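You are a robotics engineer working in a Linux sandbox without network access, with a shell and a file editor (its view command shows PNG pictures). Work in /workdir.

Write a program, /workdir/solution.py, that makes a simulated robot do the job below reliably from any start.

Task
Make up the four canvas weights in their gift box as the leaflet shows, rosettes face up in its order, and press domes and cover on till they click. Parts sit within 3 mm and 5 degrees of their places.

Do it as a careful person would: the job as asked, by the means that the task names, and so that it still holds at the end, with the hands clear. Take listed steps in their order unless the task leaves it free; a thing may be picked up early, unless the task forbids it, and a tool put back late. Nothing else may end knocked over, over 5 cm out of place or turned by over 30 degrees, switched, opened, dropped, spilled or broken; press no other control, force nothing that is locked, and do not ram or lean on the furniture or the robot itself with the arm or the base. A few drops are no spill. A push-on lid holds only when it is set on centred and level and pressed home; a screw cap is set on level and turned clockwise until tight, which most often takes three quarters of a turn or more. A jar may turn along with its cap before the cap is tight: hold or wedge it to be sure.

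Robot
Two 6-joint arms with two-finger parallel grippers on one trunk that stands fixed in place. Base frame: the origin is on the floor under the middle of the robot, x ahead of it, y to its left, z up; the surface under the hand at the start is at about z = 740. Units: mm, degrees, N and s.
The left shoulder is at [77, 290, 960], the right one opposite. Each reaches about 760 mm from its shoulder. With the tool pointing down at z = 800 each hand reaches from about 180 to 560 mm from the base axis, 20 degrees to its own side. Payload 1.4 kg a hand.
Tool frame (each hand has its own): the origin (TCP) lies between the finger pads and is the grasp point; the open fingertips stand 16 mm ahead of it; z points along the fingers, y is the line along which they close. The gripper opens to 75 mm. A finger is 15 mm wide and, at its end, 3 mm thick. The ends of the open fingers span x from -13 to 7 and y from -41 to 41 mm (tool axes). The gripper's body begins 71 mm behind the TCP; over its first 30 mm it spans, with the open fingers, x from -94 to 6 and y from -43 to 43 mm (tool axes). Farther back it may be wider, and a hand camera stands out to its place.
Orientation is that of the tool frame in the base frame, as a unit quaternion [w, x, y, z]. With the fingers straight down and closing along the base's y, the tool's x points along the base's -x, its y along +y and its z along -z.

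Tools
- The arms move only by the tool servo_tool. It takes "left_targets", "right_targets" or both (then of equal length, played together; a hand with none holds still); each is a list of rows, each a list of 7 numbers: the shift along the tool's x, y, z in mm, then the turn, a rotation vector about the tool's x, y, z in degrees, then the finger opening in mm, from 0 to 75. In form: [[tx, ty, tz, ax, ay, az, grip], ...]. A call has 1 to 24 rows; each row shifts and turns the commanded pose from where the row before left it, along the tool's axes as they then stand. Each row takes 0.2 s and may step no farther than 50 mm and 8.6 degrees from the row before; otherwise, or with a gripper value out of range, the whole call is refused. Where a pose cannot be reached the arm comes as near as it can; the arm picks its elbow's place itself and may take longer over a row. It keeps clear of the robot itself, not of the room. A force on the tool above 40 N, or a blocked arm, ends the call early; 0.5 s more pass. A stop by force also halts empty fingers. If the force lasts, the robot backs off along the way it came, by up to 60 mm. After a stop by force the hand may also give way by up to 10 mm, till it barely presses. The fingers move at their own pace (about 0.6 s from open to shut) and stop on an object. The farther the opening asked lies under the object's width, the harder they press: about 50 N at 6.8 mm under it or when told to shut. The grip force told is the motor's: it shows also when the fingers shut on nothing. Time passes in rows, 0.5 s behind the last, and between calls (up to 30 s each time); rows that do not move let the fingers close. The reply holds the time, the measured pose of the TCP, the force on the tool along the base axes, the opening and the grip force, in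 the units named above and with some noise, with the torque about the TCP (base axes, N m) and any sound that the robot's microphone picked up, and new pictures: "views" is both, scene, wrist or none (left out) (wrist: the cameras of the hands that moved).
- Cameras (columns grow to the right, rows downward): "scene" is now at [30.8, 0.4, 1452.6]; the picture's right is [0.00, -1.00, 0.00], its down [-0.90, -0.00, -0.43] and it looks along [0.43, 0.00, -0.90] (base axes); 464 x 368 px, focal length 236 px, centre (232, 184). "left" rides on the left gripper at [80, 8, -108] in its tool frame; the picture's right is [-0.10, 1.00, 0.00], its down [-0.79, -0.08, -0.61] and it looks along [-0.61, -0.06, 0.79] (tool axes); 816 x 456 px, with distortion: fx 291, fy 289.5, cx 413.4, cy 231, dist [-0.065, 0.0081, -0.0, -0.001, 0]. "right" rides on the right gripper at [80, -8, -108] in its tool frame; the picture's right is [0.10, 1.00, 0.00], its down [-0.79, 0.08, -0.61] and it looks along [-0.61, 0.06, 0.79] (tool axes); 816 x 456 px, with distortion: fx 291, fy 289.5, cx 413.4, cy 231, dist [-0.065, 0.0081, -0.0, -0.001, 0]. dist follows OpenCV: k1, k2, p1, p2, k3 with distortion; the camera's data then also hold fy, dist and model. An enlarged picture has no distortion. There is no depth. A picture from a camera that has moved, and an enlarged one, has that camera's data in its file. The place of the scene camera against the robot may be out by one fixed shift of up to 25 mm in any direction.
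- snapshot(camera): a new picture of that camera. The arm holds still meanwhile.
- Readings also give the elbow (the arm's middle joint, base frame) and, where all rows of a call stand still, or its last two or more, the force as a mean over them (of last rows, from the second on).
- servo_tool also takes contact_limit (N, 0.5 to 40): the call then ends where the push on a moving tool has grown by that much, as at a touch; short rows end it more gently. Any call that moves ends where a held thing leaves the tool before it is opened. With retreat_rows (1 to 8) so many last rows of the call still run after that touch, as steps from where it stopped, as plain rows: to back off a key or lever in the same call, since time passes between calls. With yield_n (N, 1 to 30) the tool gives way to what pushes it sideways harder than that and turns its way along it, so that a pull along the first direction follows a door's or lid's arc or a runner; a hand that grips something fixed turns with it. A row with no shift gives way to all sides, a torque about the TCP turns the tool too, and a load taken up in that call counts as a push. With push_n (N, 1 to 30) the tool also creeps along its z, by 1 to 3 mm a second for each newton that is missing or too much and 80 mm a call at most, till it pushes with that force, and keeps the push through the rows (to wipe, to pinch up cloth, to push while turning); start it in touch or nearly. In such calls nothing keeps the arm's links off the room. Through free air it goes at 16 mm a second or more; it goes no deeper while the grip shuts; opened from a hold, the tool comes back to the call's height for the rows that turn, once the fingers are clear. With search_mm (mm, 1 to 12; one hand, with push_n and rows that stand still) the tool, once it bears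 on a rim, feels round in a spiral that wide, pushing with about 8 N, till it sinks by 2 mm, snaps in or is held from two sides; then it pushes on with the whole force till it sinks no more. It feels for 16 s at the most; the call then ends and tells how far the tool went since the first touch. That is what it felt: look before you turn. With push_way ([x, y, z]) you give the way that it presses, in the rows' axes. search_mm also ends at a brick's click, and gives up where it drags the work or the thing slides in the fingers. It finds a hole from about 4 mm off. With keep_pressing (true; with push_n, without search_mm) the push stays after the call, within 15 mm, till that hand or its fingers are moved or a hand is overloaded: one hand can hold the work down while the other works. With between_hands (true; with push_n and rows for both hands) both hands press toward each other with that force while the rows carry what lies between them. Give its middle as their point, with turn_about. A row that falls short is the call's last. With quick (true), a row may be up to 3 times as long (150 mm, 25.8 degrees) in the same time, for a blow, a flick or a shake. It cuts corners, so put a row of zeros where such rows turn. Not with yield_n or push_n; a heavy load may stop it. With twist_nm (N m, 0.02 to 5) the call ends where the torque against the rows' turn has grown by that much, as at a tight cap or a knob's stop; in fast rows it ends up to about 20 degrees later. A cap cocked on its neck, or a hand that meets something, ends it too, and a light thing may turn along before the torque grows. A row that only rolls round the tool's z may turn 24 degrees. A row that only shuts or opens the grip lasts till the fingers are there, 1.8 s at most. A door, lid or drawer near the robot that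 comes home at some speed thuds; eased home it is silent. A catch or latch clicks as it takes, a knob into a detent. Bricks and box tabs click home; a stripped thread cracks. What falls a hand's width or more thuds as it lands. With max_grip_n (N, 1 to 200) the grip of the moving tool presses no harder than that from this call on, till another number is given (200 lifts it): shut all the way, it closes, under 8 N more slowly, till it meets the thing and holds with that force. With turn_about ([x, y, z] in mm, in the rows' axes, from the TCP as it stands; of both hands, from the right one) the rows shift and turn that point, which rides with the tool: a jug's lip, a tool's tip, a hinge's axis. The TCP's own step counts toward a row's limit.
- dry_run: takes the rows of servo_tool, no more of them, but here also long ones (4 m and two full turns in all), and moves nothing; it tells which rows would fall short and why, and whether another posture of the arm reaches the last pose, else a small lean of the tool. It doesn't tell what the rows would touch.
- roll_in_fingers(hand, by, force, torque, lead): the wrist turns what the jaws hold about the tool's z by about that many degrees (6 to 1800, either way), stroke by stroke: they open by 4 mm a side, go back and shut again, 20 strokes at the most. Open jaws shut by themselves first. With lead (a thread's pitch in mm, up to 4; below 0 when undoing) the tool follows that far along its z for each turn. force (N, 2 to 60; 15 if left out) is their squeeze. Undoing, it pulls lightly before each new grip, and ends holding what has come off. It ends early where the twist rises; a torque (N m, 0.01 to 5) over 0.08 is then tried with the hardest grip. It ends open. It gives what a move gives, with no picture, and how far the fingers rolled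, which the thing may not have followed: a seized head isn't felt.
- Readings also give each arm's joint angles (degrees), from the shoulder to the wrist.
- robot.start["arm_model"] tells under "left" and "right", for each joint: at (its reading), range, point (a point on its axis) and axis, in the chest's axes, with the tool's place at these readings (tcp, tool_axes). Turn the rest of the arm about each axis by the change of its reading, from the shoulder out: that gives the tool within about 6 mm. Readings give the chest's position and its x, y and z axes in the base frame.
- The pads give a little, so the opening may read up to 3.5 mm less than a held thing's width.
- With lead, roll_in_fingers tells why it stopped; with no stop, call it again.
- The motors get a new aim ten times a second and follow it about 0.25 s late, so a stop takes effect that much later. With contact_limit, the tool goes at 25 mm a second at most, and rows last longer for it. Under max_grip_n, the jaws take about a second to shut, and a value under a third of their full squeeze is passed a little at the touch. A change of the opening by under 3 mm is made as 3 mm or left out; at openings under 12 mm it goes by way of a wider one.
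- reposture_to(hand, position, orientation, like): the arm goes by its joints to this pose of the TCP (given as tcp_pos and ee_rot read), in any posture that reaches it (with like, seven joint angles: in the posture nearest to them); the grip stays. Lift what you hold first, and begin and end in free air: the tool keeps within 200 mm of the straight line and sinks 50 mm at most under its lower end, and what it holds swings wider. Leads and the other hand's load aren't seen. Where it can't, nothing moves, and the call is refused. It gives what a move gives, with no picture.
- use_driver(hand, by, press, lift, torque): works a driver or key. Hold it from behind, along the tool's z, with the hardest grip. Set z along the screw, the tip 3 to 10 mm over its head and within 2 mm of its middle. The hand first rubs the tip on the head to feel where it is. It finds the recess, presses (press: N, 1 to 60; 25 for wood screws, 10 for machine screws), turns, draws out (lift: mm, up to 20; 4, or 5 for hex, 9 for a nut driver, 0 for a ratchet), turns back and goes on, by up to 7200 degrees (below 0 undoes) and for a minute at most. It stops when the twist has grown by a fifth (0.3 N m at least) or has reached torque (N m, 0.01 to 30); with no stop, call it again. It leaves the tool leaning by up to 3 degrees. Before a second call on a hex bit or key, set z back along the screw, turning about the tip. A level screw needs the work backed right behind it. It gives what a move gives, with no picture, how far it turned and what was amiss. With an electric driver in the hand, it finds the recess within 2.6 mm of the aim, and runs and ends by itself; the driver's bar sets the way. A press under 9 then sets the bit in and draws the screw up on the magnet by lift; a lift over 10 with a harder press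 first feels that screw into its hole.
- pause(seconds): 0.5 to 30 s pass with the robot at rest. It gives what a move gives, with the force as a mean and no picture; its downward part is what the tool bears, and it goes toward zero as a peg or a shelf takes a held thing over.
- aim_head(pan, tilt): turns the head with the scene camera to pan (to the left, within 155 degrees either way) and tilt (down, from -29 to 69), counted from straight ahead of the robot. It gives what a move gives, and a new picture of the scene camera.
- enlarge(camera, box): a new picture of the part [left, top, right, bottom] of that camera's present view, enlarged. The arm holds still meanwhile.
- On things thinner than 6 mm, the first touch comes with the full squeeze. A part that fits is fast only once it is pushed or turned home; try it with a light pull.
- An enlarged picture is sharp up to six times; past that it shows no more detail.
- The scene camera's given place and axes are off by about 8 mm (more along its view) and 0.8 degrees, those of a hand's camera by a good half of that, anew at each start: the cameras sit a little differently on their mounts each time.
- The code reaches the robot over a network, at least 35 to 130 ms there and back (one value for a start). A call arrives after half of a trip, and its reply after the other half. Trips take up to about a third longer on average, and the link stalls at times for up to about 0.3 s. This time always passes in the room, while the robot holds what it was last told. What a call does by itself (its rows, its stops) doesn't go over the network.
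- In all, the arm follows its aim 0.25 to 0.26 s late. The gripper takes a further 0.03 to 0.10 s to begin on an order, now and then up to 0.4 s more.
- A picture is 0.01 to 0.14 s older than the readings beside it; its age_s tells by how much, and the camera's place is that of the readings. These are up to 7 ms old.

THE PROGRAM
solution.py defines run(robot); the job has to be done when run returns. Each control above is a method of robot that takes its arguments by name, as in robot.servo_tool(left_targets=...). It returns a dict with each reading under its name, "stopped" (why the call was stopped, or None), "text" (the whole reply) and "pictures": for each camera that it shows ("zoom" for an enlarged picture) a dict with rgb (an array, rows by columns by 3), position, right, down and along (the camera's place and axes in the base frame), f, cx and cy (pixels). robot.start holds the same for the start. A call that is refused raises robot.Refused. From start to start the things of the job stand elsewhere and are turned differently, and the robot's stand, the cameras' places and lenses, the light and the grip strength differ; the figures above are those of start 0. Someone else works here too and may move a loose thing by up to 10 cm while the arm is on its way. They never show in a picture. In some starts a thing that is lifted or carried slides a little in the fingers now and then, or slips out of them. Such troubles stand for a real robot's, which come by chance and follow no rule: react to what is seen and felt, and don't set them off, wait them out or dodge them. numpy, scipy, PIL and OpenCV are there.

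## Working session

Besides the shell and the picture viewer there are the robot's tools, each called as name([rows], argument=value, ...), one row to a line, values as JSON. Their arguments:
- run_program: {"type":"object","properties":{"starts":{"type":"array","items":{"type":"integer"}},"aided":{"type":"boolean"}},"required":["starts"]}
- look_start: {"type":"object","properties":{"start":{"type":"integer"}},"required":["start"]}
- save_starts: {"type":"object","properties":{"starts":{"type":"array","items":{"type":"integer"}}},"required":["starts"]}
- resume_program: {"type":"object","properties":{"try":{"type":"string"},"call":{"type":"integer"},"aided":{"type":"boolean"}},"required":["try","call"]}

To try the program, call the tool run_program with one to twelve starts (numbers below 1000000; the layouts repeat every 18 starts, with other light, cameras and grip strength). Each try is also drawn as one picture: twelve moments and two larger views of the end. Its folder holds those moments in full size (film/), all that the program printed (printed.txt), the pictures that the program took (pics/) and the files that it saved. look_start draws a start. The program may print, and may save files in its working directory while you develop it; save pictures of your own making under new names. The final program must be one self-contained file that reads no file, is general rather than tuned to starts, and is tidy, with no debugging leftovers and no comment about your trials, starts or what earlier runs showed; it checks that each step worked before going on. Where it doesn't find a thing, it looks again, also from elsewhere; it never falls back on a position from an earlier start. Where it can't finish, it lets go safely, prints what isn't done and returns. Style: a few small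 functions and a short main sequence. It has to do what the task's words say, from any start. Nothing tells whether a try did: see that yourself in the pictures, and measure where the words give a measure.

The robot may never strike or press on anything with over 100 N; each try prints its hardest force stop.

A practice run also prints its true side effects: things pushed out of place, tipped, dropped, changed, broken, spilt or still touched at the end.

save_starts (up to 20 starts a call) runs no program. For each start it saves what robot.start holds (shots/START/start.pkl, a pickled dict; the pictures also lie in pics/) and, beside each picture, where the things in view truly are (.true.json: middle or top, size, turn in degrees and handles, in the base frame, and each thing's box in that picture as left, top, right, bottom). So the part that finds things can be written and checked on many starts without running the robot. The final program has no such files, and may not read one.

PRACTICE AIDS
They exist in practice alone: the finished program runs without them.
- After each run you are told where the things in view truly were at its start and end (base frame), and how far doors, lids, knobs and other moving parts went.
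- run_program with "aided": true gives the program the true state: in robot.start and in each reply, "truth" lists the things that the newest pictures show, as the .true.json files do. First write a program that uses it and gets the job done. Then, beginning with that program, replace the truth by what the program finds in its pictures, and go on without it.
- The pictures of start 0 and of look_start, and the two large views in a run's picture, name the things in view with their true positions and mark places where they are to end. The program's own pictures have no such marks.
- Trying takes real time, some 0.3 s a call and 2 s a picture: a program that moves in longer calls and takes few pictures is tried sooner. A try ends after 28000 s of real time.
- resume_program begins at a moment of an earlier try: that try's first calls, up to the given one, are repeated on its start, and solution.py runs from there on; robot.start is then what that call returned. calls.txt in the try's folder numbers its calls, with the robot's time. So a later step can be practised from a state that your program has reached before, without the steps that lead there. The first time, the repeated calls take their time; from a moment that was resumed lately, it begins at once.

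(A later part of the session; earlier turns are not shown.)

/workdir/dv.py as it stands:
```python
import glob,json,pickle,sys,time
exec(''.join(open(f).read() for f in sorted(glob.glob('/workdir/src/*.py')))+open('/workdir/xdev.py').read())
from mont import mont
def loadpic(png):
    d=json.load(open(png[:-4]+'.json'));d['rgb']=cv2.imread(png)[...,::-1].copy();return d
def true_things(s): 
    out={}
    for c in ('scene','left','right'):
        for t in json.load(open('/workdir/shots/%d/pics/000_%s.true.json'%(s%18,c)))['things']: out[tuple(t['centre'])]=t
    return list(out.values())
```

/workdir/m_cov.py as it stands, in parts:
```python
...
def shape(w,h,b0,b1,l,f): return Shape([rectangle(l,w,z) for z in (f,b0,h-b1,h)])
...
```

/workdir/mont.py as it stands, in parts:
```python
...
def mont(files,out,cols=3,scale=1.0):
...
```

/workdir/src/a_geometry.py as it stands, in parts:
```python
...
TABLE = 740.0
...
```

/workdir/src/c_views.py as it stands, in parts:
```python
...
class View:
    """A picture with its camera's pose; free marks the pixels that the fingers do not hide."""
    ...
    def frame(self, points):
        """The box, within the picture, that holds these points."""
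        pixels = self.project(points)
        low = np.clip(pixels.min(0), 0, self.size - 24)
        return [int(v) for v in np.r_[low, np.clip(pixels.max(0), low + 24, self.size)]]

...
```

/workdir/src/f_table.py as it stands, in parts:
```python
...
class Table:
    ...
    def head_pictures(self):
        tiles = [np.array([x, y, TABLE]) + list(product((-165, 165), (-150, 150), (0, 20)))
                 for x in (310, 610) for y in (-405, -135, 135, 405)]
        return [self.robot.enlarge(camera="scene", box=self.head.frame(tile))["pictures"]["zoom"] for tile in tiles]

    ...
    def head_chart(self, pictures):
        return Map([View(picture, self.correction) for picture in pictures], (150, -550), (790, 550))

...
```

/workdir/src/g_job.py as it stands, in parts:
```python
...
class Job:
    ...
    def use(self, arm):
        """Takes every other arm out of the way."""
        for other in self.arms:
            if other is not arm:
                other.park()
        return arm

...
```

```bash
cd /workdir; for s in 51 48 41 37; do echo "--- $s"; ls runs/033_start$s | grep -v '^v' | tr '\n' ' '; echo; grep -cE "TROUBLE" runs/033_start$s/log.txt; grep -oE "TROUBLE.*|BLOCKED|REFUSED.*|rub \[[^]]*\]|heard=[a-z]*|== down.*|stopped=.*" runs/033_start$s/log.txt | sort | uniq -c; grep -A30 "== cover" runs/033_start$s/log.txt | cut -c1-230; done
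```

```text
--- 51
calls.txt ck0067_ready.pkl ck0227_shells.pkl ck0387_slugs.pkl ck0569_discs.pkl ck0754_domes.pkl film film.png log.txt pics printed.txt solution.py trace.txt 
1
      1 BLOCKED
      1 TROUBLE the slug part is not where it was
      5 heard=snap
      1 rub [0.1 4.4 0.0]
115| == cover left 5.00 [0.0 0.9 22.4 1.7 159.7 9.8]
115| loc=[1.8 1.0 0.0 -0.2 -0.2 -1.8] sup=0.80
116| loc=[3.5 0.0 -2.0 0.0 -0.0 -0.1] sup=0.57
117| loc=[0.6 -0.4 0.9 -0.3 -0.0 -0.0] sup=0.61
118| miss=[0.4 -0.5 1.5 -0.4 0.1 0.0] w=61.60
121| held=[-0.5 -1.8 -0.0 -1.2 0.1 -0.0] sup=0.55 box=0.63 moved=[1.4 -1.0 2.5] head=0.71 by=[-1.1 1.3 -1.3 -0.0 0.0 1.1] held=[-5.5 1.0 3.1 -0.0 0.2 -0.1] sup=0.61 rel 44 [-6.5 -1.7 43.7 0.7 0.2 1.0] [1.2 -1.2 -1.0]
123| box=0.66 moved=[-0.5 -0.8 -0.7] head=0.73 by=[-0.4 0.8 -0.8 -0.0 0.0 1.1] held=[0.1 0.7 0.1 1.5 0.2 -0.2] sup=0.64 rel 44 [0.7 1.1 44.5 1.1 0.8 -0.3] [-2.1 0.6 -1.2]
125| head=0.51 by=[-0.1 -0.9 -0.5 0.0 0.0 2.3] held=[0.6 -0.2 -0.2 0.4 -0.8 -0.4] sup=0.52 rel 12 [0.6 -0.3 10.6 0.0 -1.0 -0.2] [-1.0 0.7 -0.4]
127| head=0.61 by=[-0.3 0.8 -0.8 -0.0 0.0 1.0] held=[1.7 -0.1 -0.9 0.2 -0.5 -0.3] sup=0.62 rel 12 [2.0 0.7 11.8 0.1 -1.2 -0.3] [0.5 1.1 -1.5]
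129| head=0.59 by=[-0.3 0.9 -0.6 -0.0 0.0 1.0] held=[-0.1 0.2 0.1 -0.1 0.4 0.3] sup=0.63 rel 12 [0.2 0.1 12.0 -0.1 -0.3 0.2] [1.3 -1.1 -0.4]
131| head=0.55 by=[-0.2 1.0 -1.2 -0.0 0.0 0.8] held=[1.0 0.1 0.9 0.3 -1.0 -0.0] sup=0.56 rel 1 [1.6 -1.1 3.6 1.0 -1.6 -0.1] [0.8 0.1 3.7]
133| head=0.54 by=[-0.1 0.6 -1.9 -0.0 0.0 0.8] held=[-1.0 -0.3 0.2 -0.7 0.1 0.1] sup=0.58 rel 1 [0.7 -1.4 3.7 0.3 -1.5 -0.1] [0.8 0.1 3.7]
135| head=0.57 by=[-0.4 0.9 -0.4 -0.0 0.0 1.1] held=[-0.4 0.2 -0.0 0.8 -0.1 0.1] sup=0.59 rel 12 [-0.7 0.5 12.3 0.9 0.7 0.1] [-1.7 1.9 -0.5]
137| head=0.58 by=[-0.1 0.6 -1.2 -0.0 0.0 1.0] held=[0.3 -0.0 -0.3 0.0 0.2 -0.1] sup=0.58 rel 12 [0.5 -0.1 12.2 0.6 0.6 0.1] [-0.7 0.9 0.0]
139| head=0.51 by=[0.1 0.9 -1.9 -0.0 0.0 0.8] held=[2.6 1.6 -0.8 3.2 -0.1 0.3] sup=0.60 rel 1 [2.0 0.7 1.1 3.1 -0.6 0.3] [1.1 -0.2 5.4]
139| box=0.59 moved=[-0.2 0.2 -2.9] head=0.70 by=[-0.3 -0.3 -0.9 -0.0 0.0 1.0] RES [-0.1 0.3 0.1 1.1 0.1 0.3] 0.54 RES [-0.2 0.6 4.0 0.8 -1.2 0.9] 0.67 RES [-0.1 0.4 3.3 0.8 0.1 0.2] 0.63
141| == cover left 1.77 [0.0 0.0 22.9 0.0 180.0 0.0]
141| head=0.59 by=[-0.4 0.3 0.5 -0.0 0.0 1.1] loc=[2.3 -0.1 -1.3 -0.3 -0.0 -1.0] sup=0.57
142| head=0.60 by=[-0.1 -0.4 -0.9 -0.0 0.0 1.0] loc=[-1.9 0.2 0.8 0.3 -0.3 0.6] sup=0.61
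143| head=0.55 by=[-0.3 0.0 -0.3 -0.0 0.0 1.1] loc=[-0.7 1.1 -1.5 0.4 -0.3 -0.2] sup=0.62
144| miss=[-0.7 -0.5 -0.4 0.7 0.2 -0.6] w=59.40
147| held=[1.6 -2.4 -5.8 -0.9 -0.1 0.3] sup=0.69 box=0.61 moved=[0.9 0.4 1.6] head=0.73 by=[-1.0 1.4 -0.9 -0.0 0.0 0.7] held=[-1.7 1.4 7.4 0.2 -0.2 -0.2] sup=0.70 rel 44 [-1.8 0.4 50.7 0.2 -0.0 -0.2] [1.6 -2.0 0.2]
149| box=0.64 moved=[-1.4 -1.5 0.2] head=0.70 by=[0.5 0.3 -0.7 -0.0 0.0 1.0] held=[-0.8 0.2 0.2 0.3 -0.3 -0.0] sup=0.70 rel 44 [-1.3 2.1 43.5 0.7 -0.1 0.1] [0.5 -1.3 -0.5]
151| box=0.63 moved=[-0.5 0.1 0.2] head=0.69 by=[0.3 0.1 -0.3 -0.0 0.0 1.0] held=[1.6 -0.4 0.7 -0.1 -0.4 -0.1] sup=0.70 rel 44 [1.3 1.0 43.5 0.5 -0.8 -0.0] [2.0 0.3 -0.3]
153| head=0.61 by=[0.3 0.4 0.1 -0.0 0.0 1.1] held=[-0.3 0.0 0.1 0.2 0.1 -0.0] sup=0.70 rel 12 [-1.5 0.5 12.5 0.4 0.9 -0.3] [-0.6 0.1 -1.2]
155| head=0.63 by=[0.2 0.6 0.4 -0.0 0.0 1.0] held=[-0.0 0.0 0.1 -0.1 -0.1 0.1] sup=0.70 rel 12 [0.3 0.5 11.8 0.4 0.4 0.1] [0.4 -0.3 -0.4]
157| head=0.57 by=[0.4 0.3 -0.1 -0.0 0.0 1.0] held=[0.5 -0.2 -0.5 0.3 0.2 0.0] sup=0.62 rel 1 [-0.4 0.1 1.9 0.1 -0.0 -0.0] [-1.8 0.9 1.3]
157| box=0.60 moved=[0.2 0.3 -1.2] head=0.76 by=[0.3 -0.5 -1.3 -0.0 0.0 0.4] RES [0.2 -0.1 1.0 0.3 -0.1 0.0] 0.64 RES [-2.3 0.2 2.2 0.2 0.4 -0.1] 0.66 RES [0.3 -0.1 1.3 0.2 0.1 -0.0] 0.65
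159| 8 10.60 11 15.30 heard=snap 14 17.00 [-1.1 2.1 -3.5]
--- 48
calls.txt ck0066_ready.pkl ck0218_shells.pkl ck0356_slugs.pkl ck0523_discs.pkl ck0712_domes.pkl film film.png log.txt pics printed.txt solution.py trace.txt 
1
      2 BLOCKED
      1 TROUBLE the cover does not go down on the box
      5 heard=snap
      1 rub [-3.3 2.7 0.0]
      1 rub [3.8 -1.4 0.0]
      1 rub [3.9 -1.3 0.0]
112| == cover left 6.88 [0.0 0.9 22.4 2.5 149.8 9.2]
112| loc=[-4.6 4.3 1.1 0.2 0.1 0.1] sup=0.63
113| loc=[0.8 0.2 -0.2 0.3 -0.2 0.0] sup=0.73
114| loc=[2.2 -1.2 -0.8 -0.4 -0.0 -0.5] sup=0.53
115| miss=[1.6 0.2 -0.8 -0.5 0.6 -0.4] w=61.40
118| held=[2.0 -0.4 -0.4 -0.9 -0.0 0.2] sup=0.55 box=0.61 moved=[0.1 0.7 1.3] head=0.43 by=[-3.5 -3.0 1.1 0.0 -0.0 0.0] held=[-0.0 1.3 1.8 0.7 0.3 0.0] sup=0.60 rel 44 [0.8 2.1 44.0 0.4 -0.1 -0.8] [0.6 0.6 -0.8]
120| box=0.64 moved=[-0.5 -0.3 0.4] head=0.63 by=[1.4 -0.8 -1.5 0.0 -0.0 -1.1] held=[-4.1 0.1 -0.0 0.7 -0.6 0.1] sup=0.63 rel 44 [-4.4 1.5 42.2 0.3 -0.5 0.0] [-0.6 0.6 -0.2]
122| box=0.64 moved=[-0.2 -0.4 0.1] head=0.65 by=[0.8 -0.6 -0.7 0.0 -0.0 -0.9] held=[0.0 0.1 0.2 -0.1 0.2 0.1] sup=0.64 rel 44 [-0.1 0.1 44.3 -0.5 -1.4 0.4] [-0.9 0.6 -1.1]
124| head=0.49 by=[0.7 0.8 -0.2 -0.0 0.0 0.4] held=[2.1 -0.3 -2.5 0.4 0.0 -0.3] sup=0.52 rel 12 [2.1 -0.4 9.2 -0.1 0.8 -0.2] [-1.7 0.6 -0.2]
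126| head=0.47 by=[3.5 2.3 -1.2 -0.0 0.0 -1.0] held=[-3.1 -1.3 -0.4 -0.5 -1.8 0.2] sup=0.54 rel 12 [-2.7 -1.3 12.4 -0.8 0.5 0.1] [-1.1 0.0 0.5]
128| head=0.61 by=[0.9 -0.6 -1.1 0.0 -0.0 -0.9] held=[1.6 0.7 2.1 -0.6 0.5 -0.1] sup=0.60 rel 12 [2.8 1.3 15.0 -0.8 0.4 -0.1] [0.5 -0.8 -0.5]
130| head=0.53 by=[0.8 0.6 -0.5 0.0 -0.0 0.1] held=[0.2 -0.3 -0.4 -0.6 0.4 -0.3] sup=0.53 rel 12 [0.7 -0.3 11.1 -1.7 0.4 -0.2] [0.4 0.3 -0.5]
132| head=0.53 by=[2.2 -0.8 0.3 -0.0 -0.0 -0.8] held=[-1.4 -0.2 0.2 0.1 -0.0 0.2] sup=0.56 rel 1 [-1.6 -0.2 8.1 -0.1 0.2 0.1] [-0.3 0.9 6.5]
134| head=0.52 by=[2.5 1.2 -1.6 0.0 0.0 0.2] held=[0.0 0.4 0.1 0.2 0.2 -0.1] sup=0.57 rel 1 [-0.3 -0.0 8.1 0.1 0.1 -0.0] [-2.7 1.9 5.7]
136| head=0.52 by=[3.6 2.0 -0.0 0.0 0.0 -0.8] held=[0.1 -0.2 -0.2 0.2 -1.0 -0.4] sup=0.53 rel 12 [1.0 -0.3 11.9 -0.3 2.3 -0.4] [-0.8 1.6 -0.6]
138| head=0.58 by=[2.6 -0.6 -0.6 0.0 0.0 -0.8] held=[1.1 2.2 0.1 2.6 -0.2 0.3] sup=0.52 rel 12 [0.6 2.5 11.6 2.4 2.5 0.2] [-0.2 0.0 1.1]
140| head=0.49 by=[2.7 1.2 -0.6 0.0 -0.0 0.4] held=[-0.1 -0.1 0.0 -0.0 -0.5 -0.4] sup=0.49 rel 12 [0.3 -0.2 12.5 1.5 2.3 -0.4] [0.1 0.8 -0.3]
142| head=0.55 by=[2.6 -0.5 -1.0 0.0 0.0 -0.9] held=[-0.3 0.3 0.2 -0.2 -0.3 -0.0] sup=0.53 rel 12 [-0.5 0.6 12.6 1.6 2.0 0.0] [-0.8 1.8 -1.9]
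144| head=0.57 by=[2.6 -0.4 -1.0 0.0 0.0 -0.8] held=[0.7 0.3 -0.1 0.1 0.7 0.2] sup=0.52 rel 12 [0.2 0.5 12.3 1.5 2.8 0.2] [0.1 0.4 -0.3]
146| head=0.46 by=[5.4 2.3 -0.7 0.0 0.0 -0.8] held=[-0.8 -0.7 -4.5 0.0 -0.8 0.1] sup=0.52 rel 12 [-0.8 -0.8 7.5 1.4 2.1 0.2] [-0.1 -0.7 0.1]
148| head=0.52 by=[2.8 1.5 -1.2 0.0 0.0 0.6] held=[0.5 -1.0 1.1 -1.0 -0.8 -0.4] sup=0.47 rel 12 [0.4 -1.0 13.9 0.4 2.3 -0.5] [-1.4 1.5 -0.5]
150| head=0.51 by=[2.7 1.4 -1.0 0.0 0.0 0.5] held=[0.5 -0.3 0.6 -0.5 -0.1 -0.2] sup=0.52 rel 12 [0.4 0.0 12.0 0.3 1.8 -0.1] [-0.8 -0.2 -0.5]
152| head=0.54 by=[2.9 -0.3 -1.0 0.0 0.0 -0.8] held=[-1.1 -0.2 3.7 -0.8 0.3 0.0] sup=0.55 rel 1 [-1.1 0.3 8.1 -1.0 -0.1 -0.1] [-1.2 1.0 9.3]
154| head=0.46 by=[3.5 2.4 0.0 0.0 -0.0 1.5] held=[-1.0 -0.4 -1.2 0.1 1.7 -0.3] sup=0.53 rel 1 [0.2 -1.2 7.5 -0.2 1.4 -0.6] [0.3 1.9 7.4]
156| head=0.45 by=[3.8 3.0 -0.8 0.0 0.0 1.3] held=[0.8 1.4 -1.2 3.6 -3.0 0.5] sup=0.52 rel 12 [1.9 1.5 11.7 3.3 -2.9 0.4] [0.6 -0.2 -1.9]
158| head=0.50 by=[3.7 1.1 -0.6 -0.0 0.0 0.1] held=[-2.8 0.7 2.3 -0.2 -0.0 -0.1] sup=0.55 rel 12 [-1.9 1.3 15.0 2.8 -2.5 0.2] [0.7 0.3 -0.6]
160| head=0.52 by=[3.9 0.8 -0.6 0.0 0.0 -0.0] held=[-0.4 -0.1 -0.2 -0.1 0.6 0.3] sup=0.55 rel 12 [0.2 1.7 13.9 2.7 -2.9 0.4] [0.4 -0.4 -0.7]
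162| head=0.54 by=[3.9 0.6 -0.5 -0.0 -0.0 -0.2] held=[-0.1 -0.0 0.0 0.0 0.0 -0.0] sup=0.55 rel 12 [0.1 1.7 13.9 2.8 -2.8 0.4] [0.4 -0.4 -0.7]
162| TROUBLE the cover does not go down on the box
162| BOX=[4.4 -2.2 -5.3] map 
164| box=0.66 moved=[-2.1 0.6 -0.0] head=0.65 by=[0.6 -0.5 -1.1 0.0 -0.0 -0.6] held=[6.3 -0.1 0.5 -0.8 1.5 -0.6] sup=0.62 rel 44 [8.9 0.8 44.7 -1.4 1.8 -1.3] [-0.9 1.2 0.5]
--- 41
calls.txt ck0067_ready.pkl ck0202_shells.pkl ck0355_slugs.pkl ck0537_discs.pkl ck0757_domes.pkl film film.png log.txt pics printed.txt solution.py trace.txt 
1
      1 == down [330.0 150.0 740.0] 0.27
      2 BLOCKED
      1 TROUBLE the cover does not go down on the box
      5 heard=snap
      1 rub [-2.1 5.2 0.0]
      1 rub [-2.9 4.0 0.0]
      1 rub [1.1 -5.7 0.0]
116| == cover left 6.20 [0.0 1.4 21.7 0.0 178.7 21.9]
116| loc=[1.0 2.8 1.0 -0.5 0.1 0.3] sup=0.81
117| loc=[-1.1 -0.3 0.4 -0.1 0.0 0.1] sup=0.79
118| loc=[-2.0 0.1 -0.4 -0.0 -0.0 0.1] sup=0.71
119| miss=[-1.3 0.4 -0.7 -0.0 0.0 0.0] w=63.20
122| held=[-0.5 0.0 -3.0 0.2 -3.3 0.0] sup=0.65 box=0.62 moved=[1.1 -1.1 1.5] head=0.67 by=[-0.7 2.2 -0.7 -0.0 0.0 0.5] held=[2.4 -0.5 3.4 0.3 3.1 -0.2] sup=0.72 rel 44 [0.5 -2.4 45.3 -0.6 3.0 -0.2] [1.5 -0.7 -1.8]
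124| box=0.59 moved=[-0.2 0.6 0.7] head=0.67 by=[-1.3 1.9 -1.4 -0.0 0.0 0.8] held=[0.3 0.5 -0.1 0.0 0.3 -0.1] sup=0.72 rel 44 [1.2 1.0 43.4 0.3 3.2 0.1] [1.4 -1.8 -1.0]
126| box=0.63 moved=[0.9 1.0 -0.6] head=0.67 by=[-2.3 2.2 -1.1 -0.0 0.0 0.5] held=[-1.2 0.1 0.1 0.0 -0.3 0.1] sup=0.72 rel 44 [-1.3 -0.5 43.7 0.1 3.1 -0.2] [-2.2 2.1 -0.1]
128| box=0.62 moved=[0.1 -0.6 0.2] head=0.67 by=[-1.9 2.8 -0.8 -0.0 0.0 0.7] held=[-0.7 0.9 -0.4 0.1 0.3 0.2] sup=0.72 rel 44 [-0.1 0.7 44.5 0.1 3.3 0.3] [0.2 -2.0 -0.6]
128| TROUBLE the cover does not go down on the box
128| BOX=[-2.0 -1.3 -1.6] map 
130| box=0.59 moved=[-3.7 -1.4 -2.9] head=0.74 by=[0.1 -1.1 1.1 -0.0 -0.0 0.9] held=[-1.6 7.2 -4.4 13.1 -0.2 -0.0] sup=0.52 rel 44 [-0.1 3.8 42.9 13.2 0.7 0.1] [1.6 0.0 0.0]
132| box=0.56 moved=[0.7 -0.3 1.5] head=0.75 by=[0.2 -0.4 -0.2 -0.0 -0.0 1.2] held=[0.6 0.3 0.3 0.1 -0.5 -0.2] sup=0.53 rel 44 [-0.1 -0.4 43.2 12.4 0.4 -0.1] [3.3 -1.5 -0.6]
134| head=0.61 by=[0.1 -0.8 -1.3 -0.0 -0.0 1.1] held=[-2.3 -0.5 1.3 0.1 0.4 -0.1] sup=0.53 rel 12 [-1.3 2.7 12.2 0.4 -0.1 0.1] [-0.1 0.5 -1.6]
136| head=0.68 by=[0.2 -1.0 -1.6 -0.0 -0.0 1.0] held=[-0.5 -0.3 -0.3 -0.8 -0.4 0.2] sup=0.53 rel 12 [-1.4 1.1 12.5 -0.9 -0.8 0.0] [1.6 -0.3 -1.3]
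138| head=0.66 by=[0.3 -1.0 -1.5 -0.0 -0.0 1.0] held=[5.6 0.7 -0.1 1.0 0.8 -0.5] sup=0.52 rel 12 [5.5 0.9 12.5 -0.0 -0.2 -0.5] [-0.6 0.7 -1.7]
140| head=0.67 by=[0.2 -0.9 -1.1 -0.0 -0.0 1.0] held=[0.3 -0.7 -6.4 0.9 -1.0 0.1] sup=0.55 rel 12 [0.2 -0.6 5.3 0.7 0.5 -0.0] [2.0 -0.8 -0.7]
142| head=0.63 by=[0.0 -0.8 -1.1 -0.0 -0.0 0.9] held=[1.1 0.5 1.6 1.1 -0.9 -0.1] sup=0.57 rel 1 [-0.6 0.0 5.4 0.3 0.3 -0.2] [1.7 1.0 4.7]
144| head=0.65 by=[-0.0 -1.1 -1.5 -0.0 -0.0 1.0] held=[0.6 0.1 0.1 0.5 -0.5 0.0] sup=0.59 rel 1 [-0.1 0.1 5.6 0.8 -0.2 -0.2] [1.7 1.0 4.7]
146| head=0.60 by=[-0.0 -0.7 -0.5 -0.0 -0.0 1.1] held=[1.3 0.5 3.3 -2.1 -0.3 0.3] sup=0.55 rel 12 [0.4 0.2 16.4 -2.0 -0.6 0.1] [1.5 -0.5 -2.2]
148| head=0.64 by=[-0.0 -0.9 -1.1 -0.0 -0.0 1.0] held=[-1.0 0.2 0.7 0.4 -0.1 -0.0] sup=0.56 rel 12 [0.1 0.7 12.6 -2.0 -0.5 -0.1] [1.6 -0.9 -1.3]
150| head=0.60 by=[-0.1 -1.2 -1.1 -0.0 -0.0 1.1] held=[-0.1 0.0 -3.5 -0.3 -2.0 0.2] sup=0.58 rel 1 [0.4 1.5 2.6 0.4 -1.5 0.2] [-0.6 1.6 7.2]
152| head=0.60 by=[-0.2 -1.3 -1.2 -0.0 0.0 1.0] held=[-0.4 0.4 0.3 0.9 1.0 0.1] sup=0.57 rel 1 [0.0 1.9 2.9 1.3 -0.5 0.3] [-0.6 1.6 7.2]
152| box=0.53 moved=[2.7 -0.3 -1.9] head=0.68 by=[0.1 1.1 1.6 -0.0 0.0 0.2] RES [-0.6 1.2 2.7 0.1 1.8 -0.8] 0.64 RES [-0.3 1.1 3.9 -0.7 1.4 -0.9] 0.70 RES [-0.3 1.2 3.8 -0.3 1.3 -0.8] 0.67
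154| == cover left 1.68 [0.0 0.0 22.9 0.0 180.0 0.0]
154| head=0.61 by=[0.9 -0.2 -1.0 -0.0 0.0 0.2] loc=[0.8 1.8 -3.4 -0.1 0.0 0.2] sup=0.66
155| head=0.61 by=[1.0 -0.3 -1.1 -0.0 0.0 0.3] loc=[0.1 0.1 0.3 0.5 -0.0 -0.1] sup=0.61
156| head=0.56 by=[1.0 -0.4 -1.2 -0.0 0.0 0.3] loc=[0.0 -1.1 2.2 0.2 0.1 0.0] sup=0.60
157| miss=[-0.1 0.6 1.0 0.2 0.1 0.2] w=59.60
160| held=[-0.1 0.1 1.3 -0.4 1.1 -0.1] sup=0.64 box=0.55 moved=[0.4 1.8 2.2] head=0.65 by=[-1.5 1.6 -1.3 -0.0 0.0 0.7] held=[-1.6 -1.4 -0.4 -0.9 -0.6 -0.4] sup=0.70 rel 44 [0.6 -2.3 42.4 -1.0 -0.7 0.7] [2.3 -1.8 -0.4]
162| box=0.60 moved=[-0.5 -1.3 0.1] head=0.68 by=[-0.5 1.8 -0.3 -0.0 0.0 0.7] held=[0.8 -0.3 -0.3 -0.1 -0.2 0.1] sup=0.69 rel 44 [0.6 0.9 44.0 -0.2 -0.5 0.1] [2.7 -1.1 -0.5]
164| head=0.61 by=[-0.4 1.8 -0.3 -0.0 0.0 0.7] held=[0.8 1.7 0.3 0.2 0.5 0.2] sup=0.65 rel 12 [-0.1 1.3 12.2 0.2 1.3 0.3] [-0.3 0.2 -1.1]
166| head=0.46 by=[1.2 -3.1 -0.0 0.0 -0.0 -0.7] held=[1.7 -1.8 -6.4 -0.6 -3.3 -0.1] sup=0.58 rel 12 [1.8 -1.7 6.1 -0.7 -1.8 -0.3] [-0.3 0.7 -0.8]
168| head=0.66 by=[-0.4 1.7 -0.6 -0.0 0.0 0.7] held=[-0.8 1.7 7.8 0.6 3.2 0.2] sup=0.73 rel 12 [-0.8 1.9 20.3 -0.3 2.0 0.3] [-2.9 1.8 -1.3]
170| head=0.61 by=[-0.7 2.5 0.7 -0.0 0.0 0.8] held=[1.2 -0.7 -1.0 0.2 -0.1 -0.2] sup=0.60 rel 12 [1.5 -0.4 10.1 0.2 -0.6 -0.2] [-0.4 0.5 -0.8]
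172| head=0.63 by=[-0.4 1.8 -0.4 -0.0 0.0 0.6] held=[-1.0 0.8 -1.2 0.1 -0.3 -0.1] sup=0.64 rel 12 [-1.4 1.0 9.7 0.3 -0.6 -0.0] [-0.8 0.2 -1.6]
174| head=0.61 by=[-0.5 1.9 -0.2 -0.0 0.0 0.7] held=[-1.0 -0.2 0.3 -0.1 -0.2 -0.0] sup=0.66 rel 12 [-0.9 -1.2 12.0 -0.2 -1.0 -0.0] [-1.8 0.8 -0.5]
176| head=0.61 by=[-0.5 2.0 -0.1 -0.0 0.0 0.7] held=[0.1 0.1 -0.3 0.1 -0.1 -0.1] sup=0.64 rel 12 [0.1 0.2 12.1 -0.0 -1.5 -0.1] [0.8 0.2 -1.2]
178| head=0.58 by=[-0.5 2.2 -0.0 -0.0 0.0 0.5] held=[-0.6 0.9 -2.0 0.3 -1.2 0.0] sup=0.60 rel 1 [-0.1 0.2 0.2 0.2 -1.3 -0.0] [-2.4 1.9 -0.9]
178| box=0.48 moved=[-0.4 0.6 -0.9] head=0.65 by=[-1.3 1.6 1.3 -0.0 0.0 0.7] RES [-0.2 -0.0 1.3 -0.4 1.1 -0.4] 0.59 RES [0.2 -0.8 2.0 -0.5 0.6 0.4] 0.60 RES [0.0 0.2 2.2 -0.7 0.7 -0.3] 0.60
180| 8 11.70 11 13.10 heard=snap 14 16.90 [-1.2 0.9 -2.8]
--- 37
calls.txt ck0055_ready.pkl ck0187_shells.pkl ck0376_slugs.pkl ck0523_discs.pkl ck0694_domes.pkl film film.png log.txt pics printed.txt solution.py trace.txt 
0
      4 BLOCKED
      5 heard=snap
      1 rub [-3.5 -1.6 0.0]
      1 rub [-3.6 0.1 0.0]
      1 rub [4.0 1.9 0.0]
112| == cover right 15.78 [40.0 1.5 21.0 0.0 177.3 31.3]
112| loc=[0.2 -1.1 0.4 0.2 -0.1 -1.7] sup=0.75
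113| loc=[-0.3 -0.4 -0.3 -0.0 -0.1 -0.0] sup=0.72
114| loc=[-2.8 1.0 0.2 0.1 -0.1 -0.3] sup=0.69
115| miss=[-2.8 0.9 -0.8 -0.2 0.6 -0.1] w=66.20
118| held=[2.5 -0.1 0.7 -0.2 -0.3 0.2] sup=0.72 box=0.66 moved=[0.6 0.5 -0.3] head=0.72 by=[0.3 0.5 -0.8 0.0 0.0 0.4] held=[0.5 0.5 -1.6 0.5 -0.5 -0.1] sup=0.73 rel 44 [1.2 0.7 43.4 -0.0 -0.2 -0.4] [-0.9 0.0 0.3]
120| head=0.70 by=[0.2 0.3 -0.3 0.0 0.0 0.4] held=[0.1 0.3 0.9 0.3 1.0 0.2] sup=0.73 rel 12 [0.1 0.0 13.0 -0.2 0.9 0.1] [-2.0 0.2 -0.4]
122| head=0.71 by=[0.1 -0.4 0.7 0.0 0.0 0.5] held=[-1.5 0.5 1.1 0.2 1.3 0.1] sup=0.58 rel 1 [-1.3 0.4 4.3 1.1 1.8 -0.2] [0.4 -0.5 7.8]
124| head=0.70 by=[-0.0 -0.4 0.7 0.0 0.0 0.5] held=[-0.2 -0.3 0.7 0.3 0.4 0.4] sup=0.60 rel 1 [-1.5 0.1 5.0 1.5 2.2 0.1] [0.4 -0.5 7.8]
126| head=0.71 by=[-0.1 0.5 -0.3 0.0 0.0 0.5] held=[1.0 -0.0 -1.2 0.2 -0.2 -0.0] sup=0.69 rel 12 [1.2 -0.6 9.9 -0.6 -0.9 -0.0] [-0.4 0.9 -0.7]
128| head=0.70 by=[-0.1 0.4 -0.0 0.0 0.0 0.5] held=[0.5 -0.4 0.2 0.0 0.1 0.2] sup=0.71 rel 12 [1.0 -0.5 12.0 -0.7 -0.8 0.2] [1.3 0.2 -1.3]
130| head=0.74 by=[-0.0 0.9 -1.0 0.0 0.0 0.5] held=[0.2 -0.2 0.5 0.1 0.4 0.4] sup=0.75 rel 12 [0.0 -0.2 11.9 -0.5 0.1 0.3] [0.1 0.0 0.8]
132| head=0.62 by=[0.1 0.0 -1.2 -0.0 -0.0 -0.4] held=[-0.4 -0.0 0.5 0.3 0.9 0.2] sup=0.61 rel 1 [-0.9 -0.1 2.0 0.6 0.8 0.3] [0.2 -0.3 0.5]
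132| box=0.58 moved=[-0.2 1.7 0.5] head=0.69 by=[1.5 1.5 -1.6 0.0 0.0 0.5] RES [-0.2 -0.7 0.1 -0.2 -0.1 -0.0] 0.51 RES [0.5 -0.1 2.2 -0.3 0.6 0.4] 0.66 RES [0.5 -0.1 2.2 -0.3 0.6 0.4] 0.66
134| 8 13.10 11 16.70 heard=snap 14 18.50 [-3.4 -1.9 -2.2]
```

View /workdir/runs/033_start51/film.png

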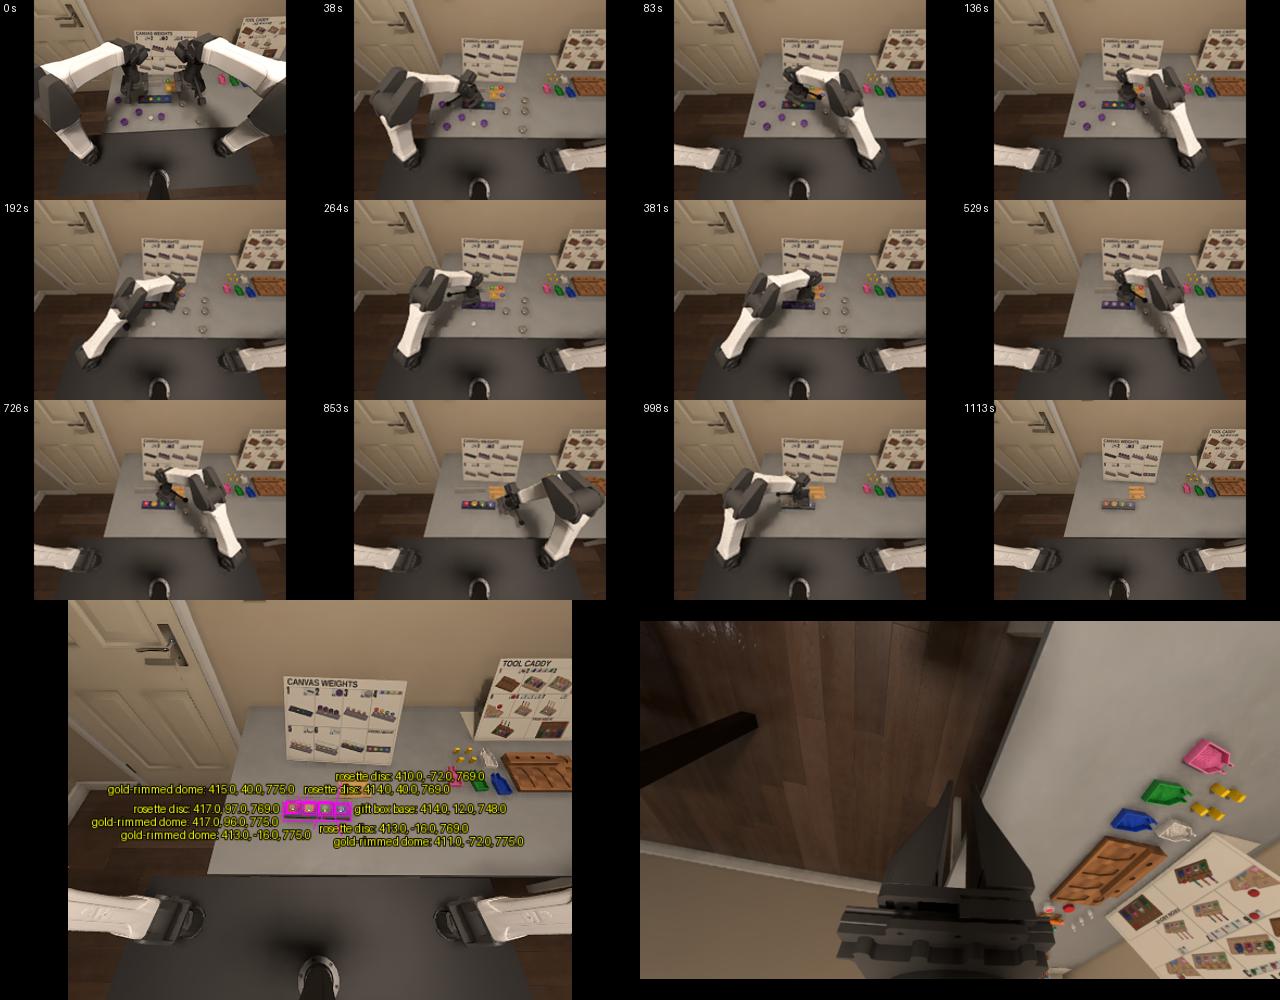

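```bash
cd /workdir && ls pics tmp | head -40; ls runs/033_start51/v*red* runs/033_start51/v*blue* runs/033_start51/v*green*| head -20; ls runs/033_start51/pics | head -12; cat m_raw.py m_ov.py m_c.py mont.py
```

```text
pics:

tmp:
a.png
b.png
lay.pkl
p1.txt
p2.txt
scenes0.png
scenes1.png
runs/033_start51/v064_blue.jpg
runs/033_start51/v064_blue.pkl
runs/033_start51/v065_blue.jpg
runs/033_start51/v065_blue.pkl
runs/033_start51/v072_green.jpg
runs/033_start51/v072_green.pkl
runs/033_start51/v073_green.jpg
runs/033_start51/v073_green.pkl
runs/033_start51/v074_green.jpg
runs/033_start51/v074_green.pkl
runs/033_start51/v086_red.jpg
runs/033_start51/v086_red.pkl
runs/033_start51/v087_red.jpg
runs/033_start51/v087_red.pkl
000_left.json
000_left.png
000_right.json
000_right.png
000_scene.json
000_scene.png
001_scene.json
001_scene.png
008_zoom.json
008_zoom.png
009_zoom.json
009_zoom.png
from dv import *
ims=[]
for f in sys.argv[4:]:
    v,Ts,_=loadview(f);im=(255*(v.image[...,::-1]/255.)**.7).astype(np.uint8);k=int(sys.argv[2]);c=v.project(apply(Ts[0],(0,0,8))).astype(int) if Ts else v.size//2
    x0,y0=np.clip(c-k,0,np.maximum(v.size-2*k,0));im=cv2.resize(im[y0:y0+2*k,x0:x0+2*k],None,fx=float(sys.argv[3]),fy=float(sys.argv[3]),interpolation=cv2.INTER_CUBIC);cv2.putText(im,f.split('/')[-1][:-4],(2,12),0,.45,(0,255,255),1);ims.append(im)
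mont(ims,'/tmp/m.jpg',int(sys.argv[1]))
from dv import *
ims=[]
for f in sys.argv[3:]:
    im=cv2.imread(f);im=(255*(im/255.)**.6).astype(np.uint8);h,w=im.shape[:2];k=int(sys.argv[2]);im=im[:,max(0,w//2-k):w//2+k];cv2.putText(im,f.split('/')[-1][:-4],(2,12),0,.45,(0,255,255),1);ims.append(im)
mont(ims,'/tmp/m.jpg',int(sys.argv[1]))
from dv import *
ims=[]
for f in sys.argv[1:]:
    v,Ts,_=loadview(f);im=v.image[...,::-1];im=np.clip((im-np.percentile(im,2))/(np.percentile(im,99)-np.percentile(im,2))*255,0,255).astype(np.uint8)
    c=v.project(Ts[0][:3,3]).astype(int);x0=int(np.clip(c[0]-230,0,356));ims.append(cv2.resize(im[:,x0:x0+460],None,fx=1.5,fy=1.5,interpolation=cv2.INTER_CUBIC))
mont(ims,'/tmp/m.jpg',2)
import sys, cv2, numpy as np
def mont(files,out,cols=3,scale=1.0):
    ims=[cv2.imread(f) if isinstance(f,str) else f for f in files]
    ims=[cv2.resize(i,None,fx=scale,fy=scale,interpolation=cv2.INTER_CUBIC if scale>1 else cv2.INTER_AREA) for i in ims]
    h=max(i.shape[0] for i in ims); w=max(i.shape[1] for i in ims)
    rows=(len(ims)+cols-1)//cols
    M=np.zeros((rows*h,cols*w,3),np.uint8)
    for k,i in enumerate(ims):
        if isinstance(files[k],str): cv2.putText(i,files[k].split('/')[-1][:-4],(2,12),0,0.45,(0,255,255),1)
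        M[k//cols*h:k//cols*h+i.shape[0],k%cols*w:k%cols*w+i.shape[1]]=i
    cv2.imwrite(out,M)
if __name__=='__main__':
    mont(sys.argv[4:],sys.argv[1],int(sys.argv[2]),float(sys.argv[3]))
```

```bash
cd /workdir && cat > exp22.py <<'E'
def run(robot):
    r=robot.aim_head(pan=0,tilt=45)
    job=Job(robot);job.use(None)
    r=robot.aim_head(pan=0,tilt=45);v=View(r['pictures']['scene'])
    c=job.table.head_chart(job.table.head_pictures()) if 0 else None
    for k,y in enumerate((260,130,0,-130,-260)):
        p=robot.enlarge(camera='scene',box=v.frame(np.array([(720,y+75,TABLE),(720,y-75,TABLE),(830,y+75,TABLE+300),(830,y-75,TABLE+300)])))['pictures']['zoom']
E
python3 m_raw.py 4 110 1.4 runs/033_start51/v065_blue.pkl runs/033_start51/v073_green.pkl runs/033_start51/v087_red.pkl $(ls runs/033_start51/v*yellow.pkl | tail -1); cp /tmp/m.jpg /tmp/discs.jpg; ls runs | head -30; grep -il leaflet runs/*/printed.txt | head
```

```text
002_start1
003_start16
004_start16
005_start16
006_start16
007_start16
008_start10
008_start15
009_start15
009_start3
010_start3
011_start15
012_start16
013_start16
014_start16
015_start16
016_start15
017_start18
017_start19
017_start20
017_start21
017_start22
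017_start27
017_start29
017_start30
017_start32
017_start35
018_start15
019_start15
020_start15
```

View /tmp/discs.jpg

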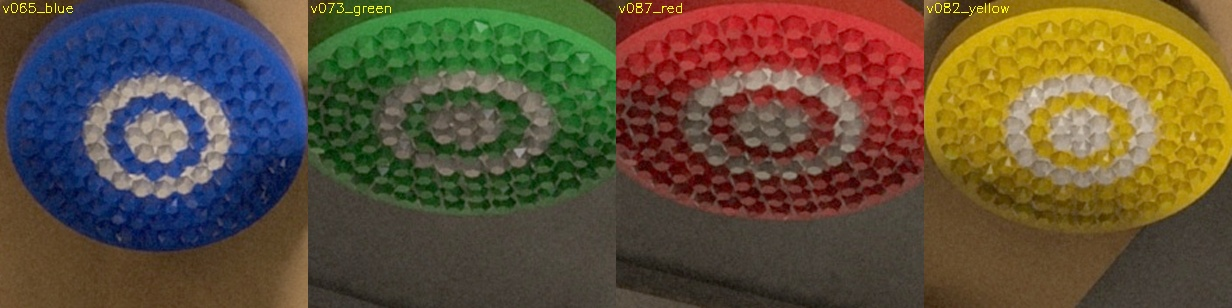

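```bash
cd /workdir && rm exp22.py; grep -h -oE "^0\| .{0,60}" runs/0{2,3}*/log.txt | cut -c1-45 | sort | uniq -c; ls runs/033_start48/v12[3-6]*.jpg runs/033_start48/v13[1-2]*.jpg; python3 - <<'E'
from dv import *
ims=[]
for n in (119,120,125,126,131,132):
    im=cv2.imread(glob.glob('runs/033_start48/v%03d*.jpg'%n)[0]);print(im.shape);im=(255*(im/255.)**.6).astype(np.uint8);ims.append(cv2.resize(im,None,fx=760/max(im.shape[1],im.shape[0]*1.7),fy=760/max(im.shape[1],im.shape[0]*1.7),interpolation=cv2.INTER_CUBIC))
mont(ims,'/tmp/m.jpg',2)
E
```

```text
      1 0| ('blue', 'green', 'yellow', 'red') [406.6 
      1 0| ('blue', 'green', 'yellow', 'red') [420.4 
      1 0| ('red', 'yellow', 'green', 'blue') [382.8 
      1 0| ('red', 'yellow', 'green', 'blue') [532.5 
      1 0| 0.62 (-90, 10, 20)
      1 0| 10 [-0.4 0.9 -1.0] 16 [-1.6 0.2 -0.6] 2 [-
      1 0| 11 [-0.2 0.9 -0.3] 16 [0.2 -0.3 -0.1] 0 [0
      1 0| 11 [0.4 -0.2 -1.4] 11 [0.2 0.1 1.0] 3 [-0.
      1 0| 12 [0.9 -1.1 -0.4] 13 [-0.0 0.4 0.2] 3 [-0
      1 0| 13 [-0.7 0.6 -0.6] 13 [-0.3 0.4 0.6] 5 [0.
      1 0| 13 [-1.5 -0.5 -1.4] 16 [-0.2 0.4 -0.2] 1 [
      1 0| 13 [1.3 -1.5 -0.0] 6 [-0.4 0.4 0.8] 11 [0.
      1 0| 14 [-1.2 -0.8 -1.0] 1 [-0.7 -0.1 -0.7] 5 [
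      1 0| 16 [-0.2 0.6 -0.7] 7 [-0.3 -0.1 0.1] 0 [-0
      1 0| 16 [-0.4 -2.4 -2.4] 13 [-0.7 0.4 0.5] 6 [-
      1 0| 16 [0.4 -0.7 -1.9] 6 [0.2 -0.0 0.8] 0 [0.0
      1 0| 16 [1.6 -0.4 0.8] 16 [0.2 1.8 1.6] 6 [-0.1
      1 0| 5 [-0.0 0.8 -1.3] 3 [0.2 0.3 0.5] 0 [0.2 0
      1 0| 5 [0.9 -1.4 -1.0] 2 [-0.0 -0.3 -1.1] 1 [-0
      1 0| 5.44 left (180, 0, 20, 7) 0
      1 0| 6 [-0.3 0.3 0.4] 1 [-0.3 0.5 0.3] 4 [-0.1 
      1 0| 6 [-0.7 0.8 -1.9] 1 [-0.1 0.1 0.1] 0 [-0.1
      1 0| 6 [0.4 -1.3 -0.7] 2 [0.7 -0.8 -0.3] 11 [-0
      1 0| 7 [-0.1 0.0 0.4] 0 [-0.0 0.0 0.3] 0 [-0.0 
      1 0| 7 [1.2 -1.5 0.4] 13 [-0.4 0.6 -0.0] 8 [-0.
      1 0| 8 [-2.0 -0.8 0.1] 2 [-0.0 -0.1 0.2] 0 [-0.
      1 0| 8 [0.1 0.1 -1.0] 0 [-0.0 0.1 -0.9] 0 [-0.0
      1 0| 9 [-0.1 -0.3 -1.7] 9 [-1.0 1.2 -1.0] 15 [-
      1 0| 9 [-0.3 -0.6 -2.0] 16 [-0.9 -1.1 -2.2] 3 [
      1 0| 9 [0.2 -0.0 -1.6] 1 [0.2 -0.0 -0.6] 0 [0.2
      1 0| == shell -84 right 0.01 0 50
      2 0| == slug -84 right 0.14 0 57
      1 0| BOX=[-0.0 0.0 0.0] map re552,-174 ye481,-1
      1 0| ['blue', 'green', 'yellow', 'red'] [420.4 
      2 0| ['blue', 'green', 'yellow', 'red'] [420.5 
      1 0| ['red', 'yellow', 'green', 'blue'] [389.7 
      1 0| ['red', 'yellow', 'green', 'blue'] [535.6 
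      1 0| loc=[-6.0 1.7 -3.6 0.6 0.1 1.0] s=0.54
runs/033_start48/v123_held.jpg
runs/033_start48/v124_held.jpg
runs/033_start48/v125_held.jpg
runs/033_start48/v126_held.jpg
runs/033_start48/v131_held.jpg
runs/033_start48/v132_held.jpg
(453, 816, 3)
(368, 464, 3)
(453, 816, 3)
(368, 464, 3)
(453, 816, 3)
(368, 464, 3)
```

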